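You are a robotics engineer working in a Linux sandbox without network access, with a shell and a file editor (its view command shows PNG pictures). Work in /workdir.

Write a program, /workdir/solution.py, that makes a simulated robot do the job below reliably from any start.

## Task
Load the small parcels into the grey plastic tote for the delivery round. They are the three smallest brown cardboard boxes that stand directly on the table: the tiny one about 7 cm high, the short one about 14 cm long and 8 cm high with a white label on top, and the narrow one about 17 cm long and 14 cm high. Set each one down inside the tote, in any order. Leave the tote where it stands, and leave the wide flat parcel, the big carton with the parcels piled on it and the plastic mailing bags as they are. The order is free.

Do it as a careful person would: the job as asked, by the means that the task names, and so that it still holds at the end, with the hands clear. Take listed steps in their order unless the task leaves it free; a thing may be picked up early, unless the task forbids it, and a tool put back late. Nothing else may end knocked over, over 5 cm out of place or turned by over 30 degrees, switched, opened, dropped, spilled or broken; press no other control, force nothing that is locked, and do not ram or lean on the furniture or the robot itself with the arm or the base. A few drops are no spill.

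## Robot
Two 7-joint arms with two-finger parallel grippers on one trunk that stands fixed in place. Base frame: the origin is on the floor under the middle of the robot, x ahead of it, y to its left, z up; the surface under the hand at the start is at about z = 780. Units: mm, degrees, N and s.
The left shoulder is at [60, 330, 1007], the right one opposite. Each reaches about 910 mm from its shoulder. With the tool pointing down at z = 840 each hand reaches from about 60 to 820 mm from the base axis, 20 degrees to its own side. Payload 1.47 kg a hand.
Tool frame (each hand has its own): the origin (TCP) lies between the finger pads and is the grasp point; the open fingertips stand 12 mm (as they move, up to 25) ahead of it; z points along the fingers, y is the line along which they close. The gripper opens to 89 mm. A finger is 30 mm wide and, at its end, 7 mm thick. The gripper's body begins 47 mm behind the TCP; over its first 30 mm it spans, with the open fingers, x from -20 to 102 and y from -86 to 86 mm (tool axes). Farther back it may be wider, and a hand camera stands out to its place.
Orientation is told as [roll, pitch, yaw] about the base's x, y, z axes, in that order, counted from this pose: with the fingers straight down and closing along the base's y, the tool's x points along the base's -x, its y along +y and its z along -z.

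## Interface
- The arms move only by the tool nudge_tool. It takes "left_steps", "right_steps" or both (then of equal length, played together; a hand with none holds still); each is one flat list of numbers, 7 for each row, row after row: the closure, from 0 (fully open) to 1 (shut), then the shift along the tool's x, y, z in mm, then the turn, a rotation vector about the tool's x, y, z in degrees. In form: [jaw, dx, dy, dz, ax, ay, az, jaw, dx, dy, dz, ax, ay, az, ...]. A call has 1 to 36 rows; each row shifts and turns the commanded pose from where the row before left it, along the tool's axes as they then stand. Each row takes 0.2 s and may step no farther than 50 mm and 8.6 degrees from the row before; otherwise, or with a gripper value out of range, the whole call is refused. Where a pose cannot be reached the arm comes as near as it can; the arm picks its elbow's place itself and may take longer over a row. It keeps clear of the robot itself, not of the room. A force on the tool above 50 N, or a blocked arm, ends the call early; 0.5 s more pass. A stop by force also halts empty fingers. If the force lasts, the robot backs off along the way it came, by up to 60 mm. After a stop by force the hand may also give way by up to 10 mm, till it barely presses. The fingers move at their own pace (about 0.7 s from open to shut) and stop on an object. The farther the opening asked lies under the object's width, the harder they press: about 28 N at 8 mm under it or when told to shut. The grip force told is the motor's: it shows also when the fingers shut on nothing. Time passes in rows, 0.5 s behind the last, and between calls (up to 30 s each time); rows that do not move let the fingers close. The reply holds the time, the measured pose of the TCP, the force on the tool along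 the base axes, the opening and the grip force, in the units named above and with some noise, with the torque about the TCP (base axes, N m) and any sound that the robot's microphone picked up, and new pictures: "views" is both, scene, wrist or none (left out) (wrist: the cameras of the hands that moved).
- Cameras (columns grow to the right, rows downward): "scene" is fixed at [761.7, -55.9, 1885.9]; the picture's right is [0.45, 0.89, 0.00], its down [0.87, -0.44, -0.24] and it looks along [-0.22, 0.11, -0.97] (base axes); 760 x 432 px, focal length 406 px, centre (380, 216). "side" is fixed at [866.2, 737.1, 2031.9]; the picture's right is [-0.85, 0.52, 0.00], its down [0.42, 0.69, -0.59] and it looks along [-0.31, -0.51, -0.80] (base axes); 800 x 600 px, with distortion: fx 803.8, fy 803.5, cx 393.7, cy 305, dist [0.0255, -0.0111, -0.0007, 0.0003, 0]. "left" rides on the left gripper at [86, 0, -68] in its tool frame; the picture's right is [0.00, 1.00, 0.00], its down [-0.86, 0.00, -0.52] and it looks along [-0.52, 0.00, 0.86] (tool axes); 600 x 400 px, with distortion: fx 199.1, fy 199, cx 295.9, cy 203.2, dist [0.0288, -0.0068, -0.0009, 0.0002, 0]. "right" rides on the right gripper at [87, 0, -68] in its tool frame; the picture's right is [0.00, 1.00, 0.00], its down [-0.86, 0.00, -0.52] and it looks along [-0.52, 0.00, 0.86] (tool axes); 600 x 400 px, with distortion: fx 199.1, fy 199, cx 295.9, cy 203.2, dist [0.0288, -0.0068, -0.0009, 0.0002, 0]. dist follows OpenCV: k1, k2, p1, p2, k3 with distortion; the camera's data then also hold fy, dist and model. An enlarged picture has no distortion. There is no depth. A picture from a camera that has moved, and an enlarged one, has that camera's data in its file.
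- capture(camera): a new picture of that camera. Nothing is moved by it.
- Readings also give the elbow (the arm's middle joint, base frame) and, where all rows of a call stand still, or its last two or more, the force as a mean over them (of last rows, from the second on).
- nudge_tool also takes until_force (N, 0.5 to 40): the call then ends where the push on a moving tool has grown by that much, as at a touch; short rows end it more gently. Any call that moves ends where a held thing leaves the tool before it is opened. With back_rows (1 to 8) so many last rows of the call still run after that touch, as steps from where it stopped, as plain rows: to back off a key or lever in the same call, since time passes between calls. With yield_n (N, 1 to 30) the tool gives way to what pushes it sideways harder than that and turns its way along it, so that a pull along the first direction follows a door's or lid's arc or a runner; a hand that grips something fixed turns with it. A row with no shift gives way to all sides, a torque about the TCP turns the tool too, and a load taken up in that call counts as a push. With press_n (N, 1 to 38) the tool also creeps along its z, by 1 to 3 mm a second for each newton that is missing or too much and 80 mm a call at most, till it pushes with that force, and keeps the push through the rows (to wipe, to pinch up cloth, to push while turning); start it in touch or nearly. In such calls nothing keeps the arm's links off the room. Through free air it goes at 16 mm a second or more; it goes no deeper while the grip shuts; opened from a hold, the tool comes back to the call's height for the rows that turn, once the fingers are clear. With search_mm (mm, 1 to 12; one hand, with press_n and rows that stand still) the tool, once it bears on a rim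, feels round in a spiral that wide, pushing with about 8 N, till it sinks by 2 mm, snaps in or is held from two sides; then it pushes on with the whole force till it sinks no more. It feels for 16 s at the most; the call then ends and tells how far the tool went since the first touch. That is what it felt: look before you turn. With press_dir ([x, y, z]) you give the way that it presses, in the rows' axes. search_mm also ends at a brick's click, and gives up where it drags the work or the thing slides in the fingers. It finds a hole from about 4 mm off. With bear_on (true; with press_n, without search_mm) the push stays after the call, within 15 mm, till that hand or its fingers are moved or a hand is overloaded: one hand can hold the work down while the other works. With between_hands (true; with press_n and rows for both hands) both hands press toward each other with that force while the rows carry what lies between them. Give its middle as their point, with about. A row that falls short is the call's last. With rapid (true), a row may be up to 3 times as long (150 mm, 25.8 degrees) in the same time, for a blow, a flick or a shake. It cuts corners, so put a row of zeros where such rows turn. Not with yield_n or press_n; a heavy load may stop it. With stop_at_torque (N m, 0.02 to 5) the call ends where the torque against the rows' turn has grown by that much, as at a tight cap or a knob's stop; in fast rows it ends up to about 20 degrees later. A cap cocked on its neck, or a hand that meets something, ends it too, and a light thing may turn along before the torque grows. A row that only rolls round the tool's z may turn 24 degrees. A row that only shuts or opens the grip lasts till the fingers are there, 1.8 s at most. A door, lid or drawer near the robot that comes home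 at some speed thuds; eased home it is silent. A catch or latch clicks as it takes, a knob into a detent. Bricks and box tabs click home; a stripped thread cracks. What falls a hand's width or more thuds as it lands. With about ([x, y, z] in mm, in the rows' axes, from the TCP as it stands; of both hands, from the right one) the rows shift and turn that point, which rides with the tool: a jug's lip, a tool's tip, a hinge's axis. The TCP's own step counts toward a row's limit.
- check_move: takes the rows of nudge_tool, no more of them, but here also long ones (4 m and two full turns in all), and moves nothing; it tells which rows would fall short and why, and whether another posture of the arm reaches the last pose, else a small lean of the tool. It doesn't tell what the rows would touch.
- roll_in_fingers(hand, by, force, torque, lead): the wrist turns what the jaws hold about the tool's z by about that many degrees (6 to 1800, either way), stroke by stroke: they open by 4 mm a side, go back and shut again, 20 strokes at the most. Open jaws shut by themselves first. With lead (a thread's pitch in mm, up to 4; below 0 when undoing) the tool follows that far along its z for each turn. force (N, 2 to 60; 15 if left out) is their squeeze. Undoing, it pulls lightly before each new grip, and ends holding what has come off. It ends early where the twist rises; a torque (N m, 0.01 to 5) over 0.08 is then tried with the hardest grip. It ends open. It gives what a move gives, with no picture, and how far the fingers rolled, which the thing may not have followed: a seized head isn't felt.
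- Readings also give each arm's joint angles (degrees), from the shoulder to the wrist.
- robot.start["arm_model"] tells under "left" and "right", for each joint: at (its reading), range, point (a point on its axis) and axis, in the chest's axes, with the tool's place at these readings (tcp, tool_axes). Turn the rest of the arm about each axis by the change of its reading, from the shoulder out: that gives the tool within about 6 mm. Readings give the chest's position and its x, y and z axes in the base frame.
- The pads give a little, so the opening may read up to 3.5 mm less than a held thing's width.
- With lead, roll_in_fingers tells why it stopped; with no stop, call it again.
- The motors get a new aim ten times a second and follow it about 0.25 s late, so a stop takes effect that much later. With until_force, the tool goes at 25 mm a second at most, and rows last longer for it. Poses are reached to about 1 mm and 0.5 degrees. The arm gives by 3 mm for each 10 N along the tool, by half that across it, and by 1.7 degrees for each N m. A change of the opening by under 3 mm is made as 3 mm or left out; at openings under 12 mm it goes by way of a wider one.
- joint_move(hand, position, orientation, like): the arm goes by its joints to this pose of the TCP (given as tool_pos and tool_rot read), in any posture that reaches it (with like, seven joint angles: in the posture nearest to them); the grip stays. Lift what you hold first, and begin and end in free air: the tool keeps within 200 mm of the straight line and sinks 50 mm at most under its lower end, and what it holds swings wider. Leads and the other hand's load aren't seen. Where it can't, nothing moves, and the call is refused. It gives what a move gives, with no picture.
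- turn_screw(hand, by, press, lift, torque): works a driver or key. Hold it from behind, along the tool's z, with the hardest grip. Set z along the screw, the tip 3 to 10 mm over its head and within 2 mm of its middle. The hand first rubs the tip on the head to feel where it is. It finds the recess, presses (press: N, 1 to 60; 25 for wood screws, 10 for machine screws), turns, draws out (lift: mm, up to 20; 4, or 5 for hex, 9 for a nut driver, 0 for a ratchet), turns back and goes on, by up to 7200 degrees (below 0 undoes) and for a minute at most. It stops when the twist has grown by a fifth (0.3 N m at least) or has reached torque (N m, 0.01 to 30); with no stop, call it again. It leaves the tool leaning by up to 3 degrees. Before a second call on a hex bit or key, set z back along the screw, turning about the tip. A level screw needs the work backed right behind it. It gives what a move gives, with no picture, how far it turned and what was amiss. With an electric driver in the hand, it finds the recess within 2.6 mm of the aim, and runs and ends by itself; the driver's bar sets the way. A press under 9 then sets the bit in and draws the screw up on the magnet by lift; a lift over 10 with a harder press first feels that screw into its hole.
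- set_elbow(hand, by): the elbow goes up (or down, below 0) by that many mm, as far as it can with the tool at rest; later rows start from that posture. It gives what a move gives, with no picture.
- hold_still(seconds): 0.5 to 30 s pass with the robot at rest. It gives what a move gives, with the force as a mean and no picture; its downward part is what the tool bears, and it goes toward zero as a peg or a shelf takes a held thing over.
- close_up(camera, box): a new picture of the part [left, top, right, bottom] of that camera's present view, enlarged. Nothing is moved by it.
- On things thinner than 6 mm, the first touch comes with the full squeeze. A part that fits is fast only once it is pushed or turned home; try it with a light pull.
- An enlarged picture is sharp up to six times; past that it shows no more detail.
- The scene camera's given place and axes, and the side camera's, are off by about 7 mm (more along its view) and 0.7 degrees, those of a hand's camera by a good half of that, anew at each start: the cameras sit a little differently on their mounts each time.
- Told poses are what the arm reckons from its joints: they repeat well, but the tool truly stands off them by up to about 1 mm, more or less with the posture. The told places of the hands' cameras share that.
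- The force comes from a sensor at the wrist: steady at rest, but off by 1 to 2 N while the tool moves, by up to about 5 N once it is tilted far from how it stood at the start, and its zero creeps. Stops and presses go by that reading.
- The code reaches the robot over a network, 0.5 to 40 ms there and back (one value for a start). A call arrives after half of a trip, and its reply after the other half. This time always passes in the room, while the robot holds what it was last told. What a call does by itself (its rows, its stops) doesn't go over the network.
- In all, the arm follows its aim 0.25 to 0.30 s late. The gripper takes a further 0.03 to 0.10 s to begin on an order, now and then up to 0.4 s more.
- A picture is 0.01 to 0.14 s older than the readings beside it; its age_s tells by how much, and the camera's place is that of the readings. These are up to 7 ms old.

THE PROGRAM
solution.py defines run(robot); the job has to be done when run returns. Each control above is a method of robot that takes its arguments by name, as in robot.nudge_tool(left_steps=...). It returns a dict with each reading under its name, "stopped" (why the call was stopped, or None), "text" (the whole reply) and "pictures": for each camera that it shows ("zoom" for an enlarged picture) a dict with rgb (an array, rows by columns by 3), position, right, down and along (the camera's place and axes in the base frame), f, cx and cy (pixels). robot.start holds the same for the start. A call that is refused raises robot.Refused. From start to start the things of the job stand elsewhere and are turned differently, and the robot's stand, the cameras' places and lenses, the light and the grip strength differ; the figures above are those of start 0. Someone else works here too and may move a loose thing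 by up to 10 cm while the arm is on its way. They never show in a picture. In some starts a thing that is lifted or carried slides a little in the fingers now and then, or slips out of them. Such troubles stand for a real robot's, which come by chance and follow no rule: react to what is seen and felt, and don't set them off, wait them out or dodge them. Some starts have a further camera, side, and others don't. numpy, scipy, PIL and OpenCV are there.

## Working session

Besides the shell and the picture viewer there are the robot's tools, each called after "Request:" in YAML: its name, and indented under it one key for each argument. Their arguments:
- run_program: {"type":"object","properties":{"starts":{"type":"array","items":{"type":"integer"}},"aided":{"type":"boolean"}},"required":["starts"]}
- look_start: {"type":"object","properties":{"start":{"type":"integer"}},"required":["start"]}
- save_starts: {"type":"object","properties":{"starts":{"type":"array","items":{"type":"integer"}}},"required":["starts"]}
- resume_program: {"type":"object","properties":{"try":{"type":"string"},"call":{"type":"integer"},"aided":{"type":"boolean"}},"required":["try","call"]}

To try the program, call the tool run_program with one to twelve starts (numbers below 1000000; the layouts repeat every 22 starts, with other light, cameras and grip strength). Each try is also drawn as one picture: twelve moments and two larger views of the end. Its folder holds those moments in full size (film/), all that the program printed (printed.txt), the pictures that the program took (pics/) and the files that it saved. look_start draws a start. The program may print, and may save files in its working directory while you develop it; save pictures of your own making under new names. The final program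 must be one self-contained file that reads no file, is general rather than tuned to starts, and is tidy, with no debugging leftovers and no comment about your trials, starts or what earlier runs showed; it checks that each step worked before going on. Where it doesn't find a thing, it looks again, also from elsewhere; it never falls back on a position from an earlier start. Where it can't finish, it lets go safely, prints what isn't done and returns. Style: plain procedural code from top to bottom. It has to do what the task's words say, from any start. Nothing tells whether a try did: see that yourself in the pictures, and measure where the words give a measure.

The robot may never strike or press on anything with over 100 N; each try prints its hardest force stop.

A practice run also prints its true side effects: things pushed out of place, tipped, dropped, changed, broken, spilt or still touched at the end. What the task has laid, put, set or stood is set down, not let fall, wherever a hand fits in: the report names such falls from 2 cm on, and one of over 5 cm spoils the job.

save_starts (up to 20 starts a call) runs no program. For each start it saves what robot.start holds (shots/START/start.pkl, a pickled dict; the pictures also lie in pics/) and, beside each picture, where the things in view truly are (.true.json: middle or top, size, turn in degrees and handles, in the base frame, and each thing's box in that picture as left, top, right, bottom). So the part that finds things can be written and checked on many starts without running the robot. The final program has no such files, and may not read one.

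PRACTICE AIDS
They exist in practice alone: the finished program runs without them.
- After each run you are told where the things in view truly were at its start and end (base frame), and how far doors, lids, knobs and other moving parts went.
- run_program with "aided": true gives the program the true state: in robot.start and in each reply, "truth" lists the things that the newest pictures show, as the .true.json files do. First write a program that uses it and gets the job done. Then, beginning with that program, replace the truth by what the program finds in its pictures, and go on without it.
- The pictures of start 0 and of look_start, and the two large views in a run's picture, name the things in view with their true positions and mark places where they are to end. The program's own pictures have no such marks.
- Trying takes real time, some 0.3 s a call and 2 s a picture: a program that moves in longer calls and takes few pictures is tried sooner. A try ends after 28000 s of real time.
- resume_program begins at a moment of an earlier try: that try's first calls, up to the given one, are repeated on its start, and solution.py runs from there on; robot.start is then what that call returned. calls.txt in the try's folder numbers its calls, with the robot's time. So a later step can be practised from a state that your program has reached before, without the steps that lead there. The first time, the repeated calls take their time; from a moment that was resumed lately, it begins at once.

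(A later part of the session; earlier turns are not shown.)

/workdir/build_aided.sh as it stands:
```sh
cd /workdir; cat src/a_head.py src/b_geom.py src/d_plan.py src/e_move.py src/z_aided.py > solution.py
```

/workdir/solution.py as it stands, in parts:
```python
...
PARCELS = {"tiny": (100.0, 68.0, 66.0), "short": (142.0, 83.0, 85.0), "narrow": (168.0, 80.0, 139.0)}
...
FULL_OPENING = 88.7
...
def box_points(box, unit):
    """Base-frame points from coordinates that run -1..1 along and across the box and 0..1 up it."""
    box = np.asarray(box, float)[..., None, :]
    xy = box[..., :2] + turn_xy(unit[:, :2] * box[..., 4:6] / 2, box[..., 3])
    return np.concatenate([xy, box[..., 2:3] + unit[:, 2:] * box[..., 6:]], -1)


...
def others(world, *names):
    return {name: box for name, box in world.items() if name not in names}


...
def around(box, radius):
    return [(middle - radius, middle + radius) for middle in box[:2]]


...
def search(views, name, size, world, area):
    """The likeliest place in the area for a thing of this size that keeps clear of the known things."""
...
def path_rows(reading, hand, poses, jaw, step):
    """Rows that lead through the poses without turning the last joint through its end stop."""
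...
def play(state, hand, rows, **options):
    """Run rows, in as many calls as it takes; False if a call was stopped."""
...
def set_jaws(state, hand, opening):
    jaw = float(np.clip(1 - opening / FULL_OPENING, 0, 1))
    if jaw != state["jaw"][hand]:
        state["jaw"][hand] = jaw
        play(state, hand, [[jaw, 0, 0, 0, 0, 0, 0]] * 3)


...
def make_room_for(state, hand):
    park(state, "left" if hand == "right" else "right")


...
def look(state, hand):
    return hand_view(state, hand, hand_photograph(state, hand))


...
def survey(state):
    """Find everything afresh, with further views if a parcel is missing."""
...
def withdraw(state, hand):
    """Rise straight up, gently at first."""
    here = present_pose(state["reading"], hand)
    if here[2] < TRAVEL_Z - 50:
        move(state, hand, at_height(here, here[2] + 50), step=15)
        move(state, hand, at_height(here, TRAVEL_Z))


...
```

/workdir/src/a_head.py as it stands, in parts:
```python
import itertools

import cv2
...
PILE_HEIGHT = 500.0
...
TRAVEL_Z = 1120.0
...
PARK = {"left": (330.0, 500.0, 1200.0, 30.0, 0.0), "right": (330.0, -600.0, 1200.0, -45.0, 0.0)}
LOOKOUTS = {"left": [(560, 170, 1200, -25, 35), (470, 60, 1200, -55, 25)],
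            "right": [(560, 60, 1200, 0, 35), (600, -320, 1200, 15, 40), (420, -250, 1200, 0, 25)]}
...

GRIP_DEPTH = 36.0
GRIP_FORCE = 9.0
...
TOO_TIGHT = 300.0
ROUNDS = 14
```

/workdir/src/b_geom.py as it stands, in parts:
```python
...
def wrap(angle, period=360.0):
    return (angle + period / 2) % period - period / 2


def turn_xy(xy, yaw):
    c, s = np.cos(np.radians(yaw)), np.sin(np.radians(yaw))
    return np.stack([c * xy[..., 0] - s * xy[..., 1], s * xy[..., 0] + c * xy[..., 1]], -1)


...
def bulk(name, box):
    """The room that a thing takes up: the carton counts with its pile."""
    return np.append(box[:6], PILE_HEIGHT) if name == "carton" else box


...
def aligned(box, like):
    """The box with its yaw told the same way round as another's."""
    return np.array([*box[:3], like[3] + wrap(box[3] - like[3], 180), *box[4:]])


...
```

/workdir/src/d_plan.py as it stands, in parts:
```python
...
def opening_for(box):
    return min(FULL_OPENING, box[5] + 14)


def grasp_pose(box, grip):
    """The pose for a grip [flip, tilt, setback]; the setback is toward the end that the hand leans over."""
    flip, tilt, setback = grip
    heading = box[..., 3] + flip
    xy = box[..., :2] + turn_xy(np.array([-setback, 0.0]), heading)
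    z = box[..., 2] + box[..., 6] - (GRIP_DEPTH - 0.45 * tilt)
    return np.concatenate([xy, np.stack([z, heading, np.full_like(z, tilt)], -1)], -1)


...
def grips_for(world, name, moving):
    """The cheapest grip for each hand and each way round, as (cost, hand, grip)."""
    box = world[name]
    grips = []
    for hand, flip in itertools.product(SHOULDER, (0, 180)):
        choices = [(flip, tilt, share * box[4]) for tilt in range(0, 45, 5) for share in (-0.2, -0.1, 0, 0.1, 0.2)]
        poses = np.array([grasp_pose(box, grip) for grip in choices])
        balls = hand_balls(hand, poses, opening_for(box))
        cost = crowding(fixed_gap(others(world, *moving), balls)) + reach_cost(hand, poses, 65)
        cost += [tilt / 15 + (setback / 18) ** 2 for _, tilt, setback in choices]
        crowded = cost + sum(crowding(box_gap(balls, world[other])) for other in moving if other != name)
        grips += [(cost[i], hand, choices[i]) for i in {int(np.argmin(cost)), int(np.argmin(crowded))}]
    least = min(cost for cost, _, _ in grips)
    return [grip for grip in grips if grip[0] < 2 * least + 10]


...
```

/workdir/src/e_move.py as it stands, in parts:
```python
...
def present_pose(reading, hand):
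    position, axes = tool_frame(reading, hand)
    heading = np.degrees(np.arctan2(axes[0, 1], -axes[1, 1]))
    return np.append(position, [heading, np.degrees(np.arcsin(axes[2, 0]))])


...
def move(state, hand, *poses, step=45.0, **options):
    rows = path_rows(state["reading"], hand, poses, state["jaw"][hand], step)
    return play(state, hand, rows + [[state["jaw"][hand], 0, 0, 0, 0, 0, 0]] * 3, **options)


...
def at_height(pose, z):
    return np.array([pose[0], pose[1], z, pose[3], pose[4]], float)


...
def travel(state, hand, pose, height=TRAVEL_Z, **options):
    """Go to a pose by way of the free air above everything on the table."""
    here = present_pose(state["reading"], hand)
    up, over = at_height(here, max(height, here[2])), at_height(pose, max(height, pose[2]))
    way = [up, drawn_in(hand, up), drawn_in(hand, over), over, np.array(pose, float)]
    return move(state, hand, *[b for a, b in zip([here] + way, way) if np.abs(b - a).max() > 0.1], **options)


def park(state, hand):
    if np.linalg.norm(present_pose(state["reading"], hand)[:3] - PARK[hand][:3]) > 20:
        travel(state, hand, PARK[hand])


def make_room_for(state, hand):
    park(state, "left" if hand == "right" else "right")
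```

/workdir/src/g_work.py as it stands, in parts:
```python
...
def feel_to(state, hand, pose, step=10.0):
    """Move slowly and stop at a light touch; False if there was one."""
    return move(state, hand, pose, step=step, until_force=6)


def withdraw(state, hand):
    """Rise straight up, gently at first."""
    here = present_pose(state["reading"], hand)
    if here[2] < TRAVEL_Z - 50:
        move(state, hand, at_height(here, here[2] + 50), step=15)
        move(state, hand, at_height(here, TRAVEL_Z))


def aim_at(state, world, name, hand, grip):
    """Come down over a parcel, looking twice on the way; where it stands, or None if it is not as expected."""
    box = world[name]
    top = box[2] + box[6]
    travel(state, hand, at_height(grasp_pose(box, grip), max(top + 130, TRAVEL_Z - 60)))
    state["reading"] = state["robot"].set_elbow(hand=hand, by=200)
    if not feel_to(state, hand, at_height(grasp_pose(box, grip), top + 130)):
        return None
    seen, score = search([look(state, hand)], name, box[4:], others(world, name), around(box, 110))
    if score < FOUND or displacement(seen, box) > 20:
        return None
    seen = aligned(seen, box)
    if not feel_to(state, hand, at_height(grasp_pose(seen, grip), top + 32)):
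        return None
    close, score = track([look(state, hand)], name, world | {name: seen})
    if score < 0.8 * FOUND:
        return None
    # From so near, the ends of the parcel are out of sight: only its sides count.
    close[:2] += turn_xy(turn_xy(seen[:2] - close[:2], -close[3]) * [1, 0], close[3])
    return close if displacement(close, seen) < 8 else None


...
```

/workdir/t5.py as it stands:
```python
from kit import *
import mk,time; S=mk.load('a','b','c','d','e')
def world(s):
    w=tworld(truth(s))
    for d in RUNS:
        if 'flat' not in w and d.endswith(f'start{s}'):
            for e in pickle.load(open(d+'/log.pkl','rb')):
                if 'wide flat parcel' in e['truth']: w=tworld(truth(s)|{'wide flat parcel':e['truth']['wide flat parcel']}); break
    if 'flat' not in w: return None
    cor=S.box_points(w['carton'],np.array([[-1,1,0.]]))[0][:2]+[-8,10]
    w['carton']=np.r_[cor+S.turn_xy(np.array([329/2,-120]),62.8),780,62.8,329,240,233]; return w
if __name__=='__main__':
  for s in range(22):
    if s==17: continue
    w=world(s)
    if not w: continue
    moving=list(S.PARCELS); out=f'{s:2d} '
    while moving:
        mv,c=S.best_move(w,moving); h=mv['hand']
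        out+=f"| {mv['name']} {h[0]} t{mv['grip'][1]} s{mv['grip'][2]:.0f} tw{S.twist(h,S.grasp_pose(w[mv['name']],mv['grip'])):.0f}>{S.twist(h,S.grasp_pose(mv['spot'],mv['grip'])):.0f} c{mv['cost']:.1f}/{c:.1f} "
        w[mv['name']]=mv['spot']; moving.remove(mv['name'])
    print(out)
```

```bash
cd /workdir && for s in 44 45 46 47 48 49 50 51; do grep -hE "left n=.*pose=\[(3[23][0-9]\.[0-9], (49|50))" runs/010_start$s/trace.txt | sed -E 's/.*q=(.*) stop.*/\1/' | tr '\n' ' '; echo; done;  for s in 44 45 46 47 48 49 50; do grep -hE "right n=.*pose=\[(3[23][0-9]\.[0-9], -(59|60))" runs/010_start$s/trace.txt | sed -E 's/.*q=(.*) stop.*/\1/' | tr '\n' ' '; echo; done; grep -n "" runs/007_start6/trace.txt | grep -iE "left the tool|slip|narrow" | cut -c1-220 | head -20; tail -5 runs/007_start6/calls.txt
```

```text
[-18, -25, -10, 101, -4, 103, 2] [-21, -25, -8, 102, -3, 103, 2] 
[-18, -25, -9, 102, -4, 103, 2] [-16, -25, -11, 102, -5, 103, 3] [23, -32, -33, 100, -18, 107, 19] [20, -32, -32, 101, -16, 106, 17] [27, -34, -34, 101, -20, 108, 21] 
[-36, -25, 2, 102, 1, 103, -3] [-33, -24, 1, 102, 0, 102, -3] 
[-6, -26, -17, 102, -8, 103, 7] [-16, -25, -10, 101, -5, 103, 3] 
[13, -30, -28, 102, -14, 105, 15] [8, -28, -26, 101, -12, 105, 12] 
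[-9, -26, -15, 101, -7, 104, 6] [12, -29, -28, 101, -14, 105, 14] 
[-10, -26, -15, 101, -7, 103, 5] [-2, -27, -20, 101, -9, 104, 8] 
[13, -30, -28, 101, -14, 105, 14] [13, -29, -29, 101, -14, 106, 14] [13, -30, -28, 101, -14, 105, 15] [16, -31, -30, 101, -15, 106, 16] [17, -31, -30, 101, -16, 106, 16] [18, -31, -30, 101, -16, 106, 17] [19, -31, -31, 100, -16, 106, 17] [20, -32, -32, 101, -17, 106, 18] [21, -32, -32, 101, -17, 107, 18] [23, -33, -33, 101, -18, 107, 19] [24, -33, -33, 100, -18, 107, 19] [43, -41, -40, 99, -27, 112, 30] [46, -43, -40, 100, -29, 113, 32] [46, -43, -40, 100, -29, 113, 32] [40, -39, -39, 99, -25, 111, 28] 
[9, -19, -41, 91, -13, 103, 12] [-69, -14, 19, 92, 5, 102, -5] [-69, -14, 19, 92, 5, 102, -4] [-72, -14, 21, 92, 5, 102, -5] 
[-7, -16, -30, 92, -8, 102, 8] [-20, -14, -20, 92, -5, 101, 4] [-20, -14, -20, 92, -5, 101, 5] [-28, -14, -13, 92, -3, 101, 3] [-28, -14, -13, 92, -3, 101, 3] [-15, -15, -24, 92, -6, 102, 6] [-15, -15, -24, 92, -6, 102, 6] [-23, -14, -17, 92, -4, 101, 4] [-33, -13, -10, 91, -2, 102, 2] 
[2, -17, -36, 92, -10, 102, 10] [-68, -14, 18, 92, 4, 101, -4] [-73, -14, 22, 92, 5, 102, -5] 
[-6, -16, -30, 91, -8, 102, 8] [-18, -14, -21, 92, -5, 101, 5] [-27, -14, -14, 92, -4, 102, 4] 
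[10, -19, -41, 91, -13, 103, 12] [-124, -29, 52, 90, 24, 107, -24] [-124, -29, 52, 90, 24, 107, -23] [-130, -34, 53, 90, 28, 110, -27] 
[9, -19, -40, 91, -12, 103, 12] [-18, -14, -21, 92, -5, 101, 5] [-27, -14, -14, 92, -4, 101, 3] 
[6, -18, -39, 91, -11, 103, 11] [12, -20, -42, 92, -14, 103, 13] [12, -20, -42, 92, -14, 103, 13] [-3, -16, -32, 92, -9, 102, 9] 
26:  [74.0] right n=11 {} pose=[752.4, -141.8, 1067.4, 81.8, 18.2] w=76.8 g=0.1 F=[-0.3, 0.0, 0.2] T=[-0.01, -0.03, -0.02] q=[13, 49, -9, 34, 22, 85, -74] stop=stopped in row 11 (right hand): the held thing left the tool
50:PLAN narrow left (180, 0, np.float64(0.0)) [436.0, -166.0, 784.0, 90.0, 168.0, 80.0, 139.0] 1.5 1.5 cpu 0.2
56:  [133.0] left n=11 {} pose=[600.0, 108.0, 1085.6, -95.1, 0.1] w=43.2 g=3.0 F=[0.1, 0.3, 0.2] T=[-0.03, 0.01, -0.01] q=[2, 26, 31, 66, -13, 91, -66] stop=stopped in row 7 (left hand): the held thing left the tool; the
57:TILTED {'name': 'narrow parcel', 'centre': [481.0, 118.0, 820.0], 'size': [80.0, 168.0, 139.0], 'yaw': 169.0, 'tilt': 90, 'foot_top_z': [780.0, 860.0]}
63:TILTED {'name': 'narrow parcel', 'centre': [481.0, 118.0, 820.0], 'size': [80.0, 168.0, 139.0], 'yaw': 169.0, 'tilt': 90, 'foot_top_z': [780.0, 860.0]}
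65:TILTED {'name': 'narrow parcel', 'centre': [481.0, 118.0, 820.0], 'size': [80.0, 168.0, 139.0], 'yaw': 169.0, 'tilt': 90, 'foot_top_z': [780.0, 860.0]}
66:PLAN narrow left (0, 0, np.float64(0.0)) [436.0, -166.0, 784.0, -90.0, 168.0, 80.0, 139.0] 1.5 1.5 cpu 0.3
68:TILTED {'name': 'narrow parcel', 'centre': [481.0, 118.0, 820.0], 'size': [80.0, 168.0, 139.0], 'yaw': 169.0, 'tilt': 90, 'foot_top_z': [780.0, 860.0]}
70:TILTED {'name': 'narrow parcel', 'centre': [481.0, 118.0, 820.0], 'size': [80.0, 168.0, 139.0], 'yaw': 169.0, 'tilt': 90, 'foot_top_z': [780.0, 860.0]}
73:TILTED {'name': 'narrow parcel', 'centre': [481.0, 118.0, 820.0], 'size': [80.0, 168.0, 139.0], 'yaw': 170.0, 'tilt': 90, 'foot_top_z': [780.0, 860.0]}
74:PLAN narrow left (0, 0, np.float64(0.0)) [436.0, -166.0, 784.0, -90.0, 168.0, 80.0, 139.0] 1.5 1.5 cpu 0.2
76:TILTED {'name': 'narrow parcel', 'centre': [481.0, 118.0, 820.0], 'size': [80.0, 168.0, 139.0], 'yaw': 170.0, 'tilt': 90, 'foot_top_z': [780.0, 860.0]}
78:TILTED {'name': 'narrow parcel', 'centre': [481.0, 118.0, 820.0], 'size': [80.0, 168.0, 139.0], 'yaw': 170.0, 'tilt': 90, 'foot_top_z': [780.0, 860.0]}
81:TILTED {'name': 'narrow parcel', 'centre': [481.0, 118.0, 820.0], 'size': [80.0, 168.0, 139.0], 'yaw': 170.0, 'tilt': 90, 'foot_top_z': [780.0, 860.0]}
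82:PLAN narrow left (0, 0, np.float64(0.0)) [436.0, -166.0, 784.0, -90.0, 168.0, 80.0, 139.0] 1.5 1.5 cpu 0.3
84:TILTED {'name': 'narrow parcel', 'centre': [481.0, 118.0, 820.0], 'size': [80.0, 168.0, 139.0], 'yaw': 170.0, 'tilt': 90, 'foot_top_z': [780.0, 860.0]}
86:TILTED {'name': 'narrow parcel', 'centre': [481.0, 118.0, 820.0], 'size': [80.0, 168.0, 139.0], 'yaw': 170.0, 'tilt': 90, 'foot_top_z': [780.0, 860.0]}
89:TILTED {'name': 'narrow parcel', 'centre': [481.0, 118.0, 820.0], 'size': [80.0, 168.0, 139.0], 'yaw': 170.0, 'tilt': 90, 'foot_top_z': [780.0, 860.0]}
90:PLAN narrow left (0, 0, np.float64(0.0)) [436.0, -166.0, 784.0, -90.0, 168.0, 80.0, 139.0] 1.5 1.5 cpu 0.3
92:TILTED {'name': 'narrow parcel', 'centre': [481.0, 118.0, 820.0], 'size': [80.0, 168.0, 139.0], 'yaw': 170.0, 'tilt': 90, 'foot_top_z': [780.0, 860.0]}
116 194.2 s nudge_tool
117 197.2 s nudge_tool
118 197.2 s capture
119 200.1 s nudge_tool
120 200.1 s capture
```

View /workdir/runs/007_start6/film.png

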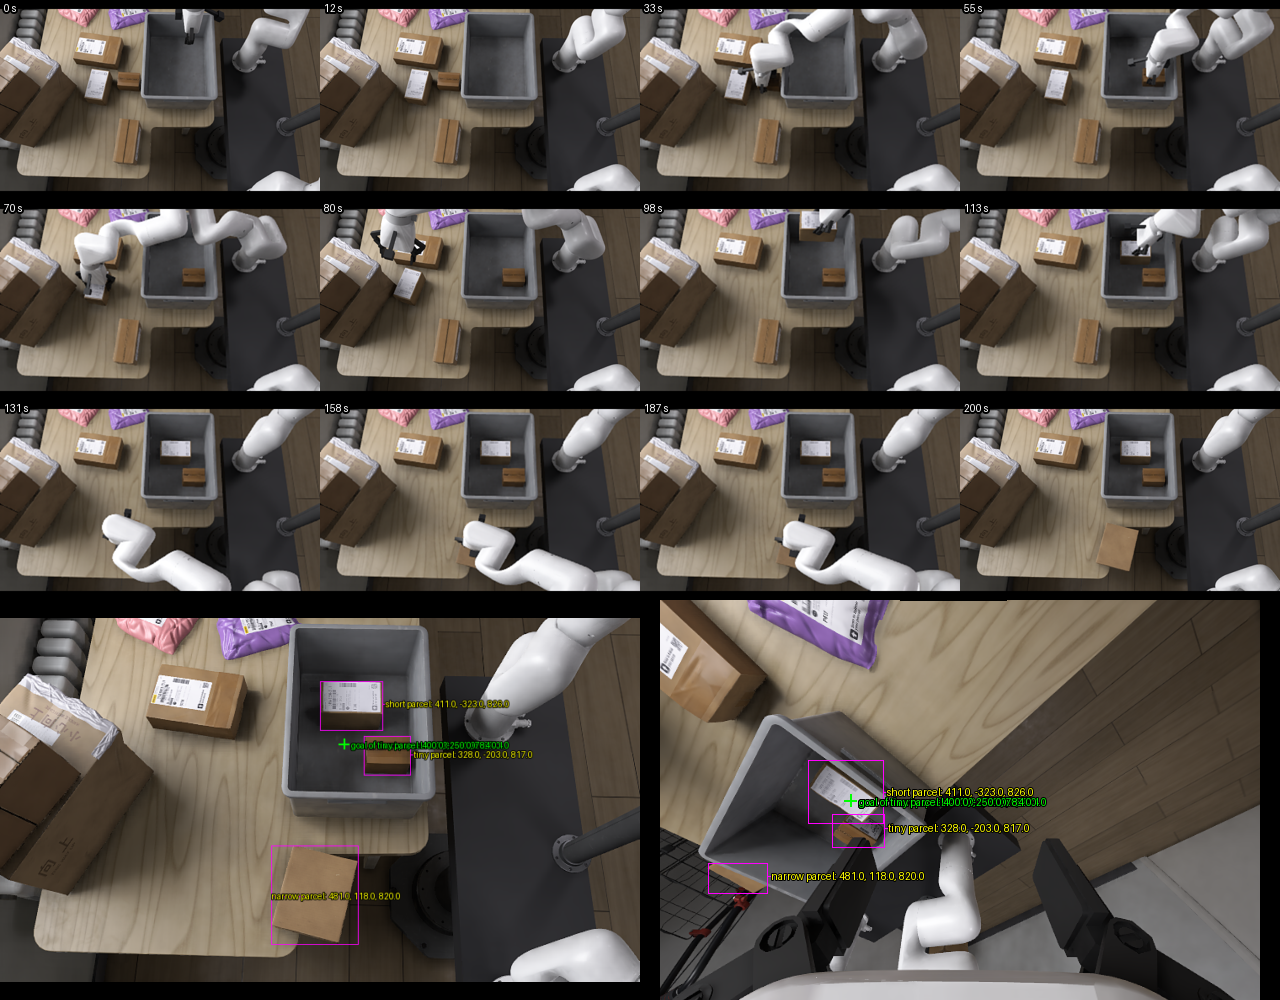

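```bash
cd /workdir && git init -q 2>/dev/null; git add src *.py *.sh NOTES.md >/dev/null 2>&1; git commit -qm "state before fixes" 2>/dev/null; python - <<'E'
import re
def sub(f,a,b):
    s=open(f).read(); assert s.count(a)==1,(f,a,s.count(a)); open(f,'w').write(s.replace(a,b))
sub('src/a_head.py','import itertools\n','import contextlib\nimport itertools\n')
sub('src/a_head.py','GRIP_DEPTH = 36.0','GRIP_DEPTH = 31.0')
sub('src/a_head.py','ROUNDS = 14','ROUNDS = 24')
sub('src/a_head.py','LOOKOUTS = {"left"','PARK_JOINTS = {"left": [-10, -26, -15, 101, -7, 104, 6], "right": [5, -18, -38, 91, -11, 103, 11]}\nLOOKOUTS = {"left"')
sub('src/b_geom.py','''    """The room that a thing takes up: the carton counts with its pile."""
    return np.append(box[:6], PILE_HEIGHT) if name == "carton" else box''','''    """The room that a thing takes up: the carton counts with its bulging sides and its pile."""
    return np.array([*box[:4], *(box[4:6] + 4), PILE_HEIGHT]) if name == "carton" else box''')
sub('src/b_geom.py','''    return np.array([*box[:3], like[3] + wrap(box[3] - like[3], 180), *box[4:]])''','''    period = 90 if box[4] - box[5] < 5 else 180
    return np.array([*box[:3], like[3] + wrap(box[3] - like[3], period), *box[4:]])''')
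sub('src/d_plan.py','box[5] + 14','box[5] + 11')
sub('src/d_plan.py','0.45 * tilt','0.35 * tilt')
sub('src/d_plan.py','(-0.2, -0.1, 0, 0.1, 0.2)','np.linspace(-0.27, 0.27, 7)')
sub('src/e_move.py','''def park(state, hand):
    if np.linalg.norm(present_pose(state["reading"], hand)[:3] - PARK[hand][:3]) > 20:
        travel(state, hand, PARK[hand])
''','''def park(state, hand):
    """Move a hand out of the way and unwind its shoulder, which creeps round from move to move."""
    if np.linalg.norm(present_pose(state["reading"], hand)[:3] - PARK[hand][:3]) > 20:
        travel(state, hand, PARK[hand])
    robot, reading = state["robot"], state["reading"]
    if np.abs(np.subtract(reading[hand + "_joint angles"], PARK_JOINTS[hand])).max() > 35:
        with contextlib.suppress(robot.Refused):
            state["reading"] = robot.joint_move(hand=hand, position=list(reading[hand + "_tool_pos"]),
                                                orientation=list(reading[hand + "_tool_rot"]), like=PARK_JOINTS[hand])
''')
sub('src/g_work.py','''    travel(state, hand, at_height(grasp_pose(box, grip), max(top + 130, TRAVEL_Z - 60)))
    state["reading"] = state["robot"].set_elbow(hand=hand, by=200)
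    if not feel_to(state, hand, at_height(grasp_pose(box, grip), top + 130)):
        return None
''','''    if not hover(state, hand, grasp_pose(box, grip), top + 130):
        return None
''')
sub('src/g_work.py','''def aim_at(''','''def drawn_back(pose, z):
    """The pose at this height, shifted to the side that the hand leans to, where it has most room."""
    return at_height(pose, z) - [*turn_xy(np.array([0.7 * pose[4], 0]), pose[3]), 0, 0, 0]


def hover(state, hand, pose, z):
    """Come to this height above a pose with the elbow up; False if something was in the way."""
    travel(state, hand, drawn_back(pose, max(z, TRAVEL_Z - 60)))
    state["reading"] = state["robot"].set_elbow(hand=hand, by=200)
    return feel_to(state, hand, drawn_back(pose, z))


def aim_at(''')
sub('src/g_work.py','''        move(state, hand, at_height(here, here[2] + 50), step=15)
        move(state, hand, at_height(here, TRAVEL_Z))''','''        move(state, hand, at_height(here, here[2] + 50), step=15)
        move(state, hand, drawn_back(here, TRAVEL_Z))''')
E
python t5.py
```

```text
 0 | tiny r t35 s27 tw57>60 c7.8/12.5 | short r t0 s0 tw-5>1 c1.3/4.6 | narrow l t0 s0 tw17>62 c2.5/2.5 
 2 | short r t0 s0 tw-45>-95 c1.4/11.8 | tiny r t30 s27 tw61>8 c7.9/10.3 | narrow r t15 s0 tw-37>-80 c2.1/2.1 
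 3 | short r t0 s0 tw-68>-11 c0.3/11.8 | tiny r t35 s27 tw54>144 c9.0/11.5 | narrow l t0 s0 tw35>-39 c2.2/2.2 
 4 | tiny r t15 s0 tw13>141 c2.7/11.0 | narrow l t0 s0 tw91>56 c1.8/5.9 | short r t25 s0 tw-26>-41 c4.1/4.1 
 5 | short r t0 s0 tw-0>-7 c1.3/11.8 | tiny r t35 s27 tw54>54 c7.9/10.5 | narrow l t0 s0 tw60>60 c2.3/2.3 
 6 | short r t15 s0 tw67>-23 c1.4/6.5 | tiny r t0 s-9 tw-18>-7 c2.4/5.0 | narrow r t5 s0 tw46>89 c2.4/2.4 
 7 | tiny r t35 s27 tw57>60 c7.8/12.8 | short r t10 s0 tw69>1 c2.2/4.9 | narrow r t0 s0 tw-82>-17 c2.6/2.6 
 8 | short r t30 s0 tw76>-6 c4.0/13.3 | tiny r t0 s0 tw1>-26 c4.6/7.7 | narrow l t0 s0 tw113>57 c1.8/1.8 
 9 | tiny r t35 s27 tw57>60 c7.8/11.9 | short r t0 s0 tw-4>1 c1.3/4.0 | narrow l t0 s0 tw86>62 c2.5/2.5 
10 | tiny r t0 s-9 tw18>-34 c2.4/6.5 | narrow l t0 s0 tw-15>-37 c2.1/3.9 | short r t15 s0 tw-40>-7 c1.8/1.8 
11 | short r t15 s0 tw-5>-5 c1.1/8.8 | tiny r t0 s0 tw2>-33 c1.0/7.7 | narrow r t0 s0 tw3>65 c4.7/4.7 
12 | tiny r t15 s0 tw-2>11 c8.8/16.5 | short r t30 s0 tw-28>-11 c3.4/6.9 | narrow r t15 s0 tw-68>1 c3.0/3.0 
13 | short r t0 s0 tw30>-9 c1.4/11.9 | tiny r t35 s27 tw57>58 c7.8/10.5 | narrow l t20 s0 tw5>54 c2.5/2.5 
14 | tiny r t35 s27 tw61>72 c7.9/13.4 | short r t0 s0 tw67>10 c1.4/4.1 | narrow r t25 s0 tw-41>-8 c2.5/2.5 
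15 | short r t5 s0 tw-8>-24 c1.6/9.2 | tiny r t0 s0 tw127>95 c0.7/7.5 | narrow r t20 s0 tw-38>-12 c5.9/5.9 
16 | short r t0 s0 tw-4>-41 c1.5/14.6 | tiny r t30 s27 tw61>-105 c8.3/11.2 | narrow l t0 s0 tw-39>-122 c2.6/2.6 
18 | short r t0 s0 tw-37>-22 c0.1/8.3 | tiny r t0 s0 tw22>13 c1.0/7.8 | narrow r t0 s0 tw-21>-85 c4.7/4.7 
19 | tiny r t30 s27 tw61>79 c7.8/12.1 | short r t0 s0 tw84>24 c1.5/4.2 | narrow r t0 s0 tw64>5 c2.5/2.5 
20 | short r t0 s13 tw-27>-9 c1.9/12.7 | tiny r t35 s27 tw54>54 c7.9/10.7 | narrow l t0 s0 tw-36>-126 c2.6/2.6 
21 | tiny r t0 s0 tw100>13 c1.3/9.1 | short l t0 s-13 tw125>64 c0.9/5.6 | narrow r t0 s0 tw29>95 c4.7/4.7 
```

```bash
cd /workdir && cat > exp.sh <<'E'
# usage: exp.sh file : dev build whose run() is replaced by the experiment
cd /workdir; cat src/[a-h]*_*.py $1 src/y_dev.py > solution.py; python -c "import solution" && wc -l solution.py
E
chmod +x exp.sh; cat > x1.py <<'E'

def run(robot):
    state = {"robot": robot, "reading": robot.start, "jaw": {"left": 0.0, "right": 0.0},
             "cameras": {}, "loaded": {"tiny": PARCELS["tiny"], "short": PARCELS["short"]}, "slipped": {"narrow"}}
    world = survey(state)
    box = world["narrow"]; hand = "left"
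    make_room_for(state, hand)
    set_jaws(state, hand, 0)
    top = box[2] + box[6]
    pose = np.array([box[0] + 10, box[1], top + 12, -20, 0])
    hover(state, hand, pose, top + 60)
    look(state, hand)
    move(state, hand, at_height(pose, top - 5), step=2.5, until_force=4)
    for f, d in ((6, (30, -10)), (10, (30, -10)), (14, (30, -10)), (10, (60, -60))):
        here = present_pose(state["reading"], hand)
        play(state, hand, [[1, 0, 0, 0, 0, 0, 0]] * 5, press_n=f)
        here = present_pose(state["reading"], hand)
        rows = path_rows(state["reading"], hand, [here + [*d, 0, 0, 0]], 1, 5)
        play(state, hand, rows, press_n=f)
        look(state, hand)
    withdraw(state, hand)
    box, score = search([look(state, hand)], "narrow", box[4:], others(world, "narrow"), around(box, 200))
    # corner pinch
    corner = box_points(box, np.array([[u, v, 1.0] for u in (-1, 1) for v in (-1, 1)]))
    k = np.argmin(corner[:, 0] - corner[:, 1]); u, v = [(u, v) for u in (-1, 1) for v in (-1, 1)][k]
    inward = turn_xy(np.array([-u, -v]) / 2 ** 0.5, box[3])
    pose = np.array([*(corner[k, :2] + inward * 22), top - 28, np.degrees(np.arctan2(inward[1], inward[0])), 0])
    set_jaws(state, hand, FULL_OPENING)
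    hover(state, hand, pose, top + 40)
    look(state, hand)
    feel_to(state, hand, pose, step=4)
    set_jaws(state, hand, 72)
    set_jaws(state, hand, 62)
    look(state, hand)
    move(state, hand, at_height(pose, top + 10), step=4)
    look(state, hand)
    move(state, hand, pose, step=4, until_force=6)
    set_jaws(state, hand, FULL_OPENING)
    withdraw(state, hand)
E
./exp.sh x1.py
```

```text
1004 solution.py
```

Request:
resume_program:
  try: "007_start6"
  call: 119

```text
start 6: the program ran to its end; ended at 317 s after 50 calls; force stops 0; side effects: none; picture: runs/011_start6/film.png
truly, at the start (base frame, mm): narrow parcel middle [600.0, 107.0, 849.0], turned -5.0 degrees; tote top [400.0, -250.0, 784.0], turned -90.0 degrees; short parcel middle [753.0, -143.0, 822.0], turned 172.0 degrees; tiny parcel middle [620.0, -178.0, 813.0], turned 177.0 degrees; tote box middle [400.0, -250.0, 870.0], turned -90.0 degrees; right elastic cord middle [426.0, 731.0, 744.0]
truly, at the end (base frame, mm): narrow parcel middle [601.0, 52.0, 820.0], turned 110.0 degrees; tote top [400.0, -250.0, 784.0], turned -90.0 degrees; short parcel middle [411.0, -323.0, 826.0], turned 90.0 degrees; tiny parcel middle [328.0, -203.0, 817.0], turned -180.0 degrees
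```

```bash
cd /workdir && cat runs/011_start6/trace.txt | sed -E 's/ q=\[[^]]*\]//' | cut -c1-260 | tail -60
```

```text
  #2 [204.5] left n=12 {} pose=[561.1, 170.0, 1199.4, -25.0, 34.8] w=88.8 g=0.1 F=[-0.3, 0.2, 0.4] T=[-0.01, -0.01, -0.02] stop=
  #3 pic 1 left
  #4 [206.5] left n=7 {} pose=[470.1, 60.2, 1200.1, -54.8, 25.2] w=88.8 g=0.1 F=[-0.1, 0.2, 0.3] T=[0.0, 0.0, -0.01] stop=
  #5 pic 2 left
  #6 [210.7] left n=15 {} pose=[330.4, 500.4, 1200.5, 30.0, 0.0] w=88.8 g=0.2 F=[-0.2, 0.1, 0.3] T=[0.0, -0.02, 0.0] stop=
  #7 pic 3 scene
  #8 [215.1] right n=19 {} pose=[560.2, 60.5, 1201.2, -0.2, 35.0] w=88.8 g=0.1 F=[0.1, -0.3, 0.1] T=[0.03, 0.0, 0.04] stop=
  #9 pic 4 right
  #10 [218.3] right n=13 {} pose=[601.2, -320.3, 1199.2, 15.3, 40.1] w=88.8 g=0.1 F=[-0.2, -0.3, 0.1] T=[0.04, -0.03, 0.04] stop=
  #11 pic 5 right
  #12 [220.5] right n=8 {} pose=[419.5, -250.3, 1199.9, 0.0, 25.0] w=88.8 g=0.0 F=[-0.1, -0.4, 0.1] T=[0.06, -0.02, 0.03] stop=
  #13 pic 6 right
SEARCH tote 5v [400.9, -249.4, 780.0, 89.8, 400.0, 300.0, 180.0] 0.82 5.6s
SEARCH flat 5v [775.1, -334.8, 780.0, 171.9, 206.0, 146.0, 62.0] 0.81 5.1s
SEARCH carton 5v [1052.4, -71.8, 780.0, 62.4, 329.0, 240.0, 233.0] 0.68 2.6s
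SEARCH short 5v [412.4, -323.8, 784.0, 0.2, 142.0, 83.0, 85.0] 0.82 1.1s
SEARCH tiny 5v [330.2, -203.0, 784.0, 0.6, 100.0, 68.0, 66.0] 0.83 0.6s
SEARCH narrow 5v [513.0, 109.2, 780.0, 75.8, 168.0, 80.0, 139.0] 0.42 2.8s
SEARCH narrow 5v [482.3, 118.6, 780.0, 76.0, 168.0, 139.0, 80.0] 0.74 2.3s
SEARCH narrow 5v [515.3, 122.8, 780.0, 76.0, 139.0, 80.0, 168.0] 0.45 2.6s
SEARCH tote 1v [381.9, -258.8, 780.0, 89.8, 400.0, 300.0, 180.0] 0.72 0.1s
SURVEY {'tote': [401, -249, 780, 90, 400, 300, 180], 'flat': [775, -335, 780, 172, 206, 146, 62], 'carton': [1052, -72, 780, 62, 329, 240, 233], 'short': [412, -324, 784, 0, 142, 83, 85], 'tiny': [330, -203, 784, 1, 100, 68, 66], 'narrow': [482, 119, 780, 76, 
  #14 [245.8] right n=12 {} pose=[330.1, -599.5, 1199.3, -44.9, 0.0] w=88.8 g=0.0 F=[-0.2, 0.0, 0.3] T=[-0.01, -0.01, 0.0] stop=
  #15 [247.5] left n=3 {} pose=[330.8, 500.3, 1200.9, 30.0, 0.0] w=0.0 g=22.9 F=[0.0, 0.2, 0.1] T=[-0.01, 0.01, 0.0] stop=
  #16 [251.1] left n=15 {} pose=[491.8, 118.3, 1061.0, -20.0, 0.1] w=0.0 g=22.0 F=[0.0, 0.0, 0.1] T=[0.01, 0.0, 0.01] stop=
  #17 [251.9] left n=0 {'hand': 'left', 'by': 200} pose=[491.7, 118.3, 1061.1, -20.0, 0.1] w=0.0 g=22.5 F=[0.0, 0.0, 0.0] T=[0.02, 0.01, 0.0] stop=
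  #18 [258.7] left n=18 {'until_force': 6} pose=[492.1, 118.1, 920.6, -20.1, 0.1] w=0.0 g=22.3 F=[0.0, 0.2, 0.3] T=[-0.02, 0.01, 0.0] stop=
  #19 pic 7 left
  #20 [262.7] left n=30 {'until_force': 4} pose=[491.6, 117.6, 884.3, -20.1, 0.1] w=0.0 g=23.5 F=[-0.2, 0.4, 0.7] T=[-0.01, -0.01, 0.0] stop=row 17 (left hand): the force on the tool changed by as muc
  #21 [264.2] left n=5 {'press_n': 6} pose=[491.7, 117.6, 884.3, -20.1, 0.1] w=0.0 g=21.8 F=[-2.7, 1.7, 6.5] T=[0.03, 0.07, -0.01] stop=
  #22 [266.2] left n=7 {'press_n': 6} pose=[521.8, 107.5, 884.0, -20.1, 0.1] w=0.0 g=22.0 F=[-3.9, 2.0, 7.3] T=[0.02, 0.07, -0.02] stop=
  #23 pic 8 left
  #24 [267.8] left n=5 {'press_n': 10} pose=[521.7, 107.5, 884.0, -20.1, 0.1] w=0.0 g=22.3 F=[-4.8, 2.2, 10.5] T=[0.05, 0.11, -0.01] stop=
  #25 [269.7] left n=7 {'press_n': 10} pose=[551.3, 97.8, 883.8, -20.0, 0.0] w=0.0 g=22.3 F=[-5.1, 3.4, 10.6] T=[0.08, 0.08, 0.0] stop=
  #26 pic 9 left
  #27 [271.3] left n=5 {'press_n': 14} pose=[551.2, 97.8, 883.8, -20.0, 0.1] w=0.0 g=21.8 F=[-5.7, 3.1, 13.3] T=[0.1, 0.15, 0.02] stop=
  #28 [273.3] left n=7 {'press_n': 14} pose=[582.5, 88.0, 884.0, -20.1, 0.1] w=0.0 g=21.5 F=[-3.8, 4.2, 13.8] T=[0.11, 0.17, -0.05] stop=
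  #29 pic 10 left
  #30 [274.9] left n=5 {'press_n': 10} pose=[582.5, 88.0, 884.1, -20.1, 0.1] w=0.0 g=21.9 F=[-2.1, 3.4, 9.4] T=[0.1, 0.09, -0.06] stop=
  #31 [278.8] left n=17 {'press_n': 10} pose=[641.3, 27.8, 883.6, -20.0, 0.1] w=0.0 g=22.7 F=[-3.8, 2.7, 10.1] T=[0.04, 0.11, 0.05] stop=
  #32 pic 11 left
  #33 [280.8] left n=7 {} pose=[641.2, 27.0, 929.0, -20.1, 0.0] w=0.0 g=22.8 F=[0.1, 0.2, 0.0] T=[-0.02, 0.02, 0.0] stop=
  #34 [283.0] left n=8 {} pose=[640.6, 28.0, 1120.4, -20.3, 8.5] w=0.0 g=23.0 F=[0.0, 0.1, 0.0] T=[-0.01, 0.01, 0.0] stop=
  #35 pic 12 left
SEARCH narrow 1v [600.7, 59.5, 780.0, 59.8, 168.0, 139.0, 80.0] 0.90 0.5s
  #36 [285.2] left n=3 {} pose=[640.7, 28.0, 1120.1, -20.3, 8.5] w=88.8 g=0.1 F=[-0.1, 0.1, -0.1] T=[-0.01, -0.01, 0.0] stop=
  #37 [288.6] left n=14 {} pose=[588.4, 146.4, 1060.0, -75.0, -0.0] w=88.8 g=0.2 F=[-0.1, 0.0, 0.1] T=[0.01, -0.02, 0.01] stop=
  #38 [289.4] left n=0 {'hand': 'left', 'by': 200} pose=[588.3, 146.3, 1060.2, -75.0, -0.0] w=88.8 g=0.0 F=[-0.1, 0.0, 0.0] T=[0.01, -0.01, 0.01] stop=
  #39 [297.0] left n=20 {'until_force': 6} pose=[587.7, 145.4, 900.6, -75.0, -0.1] w=88.8 g=0.0 F=[-0.1, -0.1, 0.2] T=[0.02, 0.0, 0.01] stop=
  #40 pic 13 left
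  #41 [301.8] left n=21 {'until_force': 6} pose=[587.9, 146.3, 831.6, -75.5, -0.1] w=88.8 g=0.0 F=[0.0, 0.1, 0.1] T=[-0.01, 0.01, 0.01] stop=
  #42 [303.7] left n=3 {} pose=[587.8, 145.6, 831.7, -75.6, -0.2] w=72.0 g=0.2 F=[0.2, 0.2, 0.1] T=[-0.03, 0.04, 0.01] stop=
  #43 [304.9] left n=3 {} pose=[587.3, 145.2, 832.0, -75.5, 0.3] w=62.4 g=0.6 F=[0.0, 0.0, -0.1] T=[0.0, 0.02, 0.01] stop=row 3 (left hand): the held thing left the tool; the comman
  #44 pic 14 left
  #45 [308.1] left n=13 {} pose=[588.6, 145.7, 870.1, -75.5, -0.2] w=62.4 g=0.0 F=[0.1, 0.3, -0.1] T=[-0.03, 0.03, 0.01] stop=
  #46 pic 15 left
  #47 [311.3] left n=13 {'until_force': 6} pose=[588.3, 145.4, 832.4, -75.0, -0.2] w=62.4 g=0.1 F=[0.0, 0.2, 0.2] T=[-0.02, 0.02, 0.01] stop=
  #48 [312.8] left n=3 {} pose=[588.2, 145.4, 832.4, -75.0, 0.0] w=88.3 g=0.1 F=[0.0, 0.2, 0.2] T=[-0.01, 0.0, 0.01] stop=
  #49 [314.8] left n=7 {} pose=[588.0, 145.4, 882.1, -75.0, 0.3] w=88.3 g=0.1 F=[0.0, 0.0, -0.1] T=[0.01, 0.02, 0.0] stop=
  #50 [317.1] left n=9 {} pose=[588.4, 145.3, 1119.5, -75.0, -0.1] w=88.3 g=0.1 F=[0.0, 0.1, -0.1] T=[-0.01, 0.01, 0.0] stop=
```

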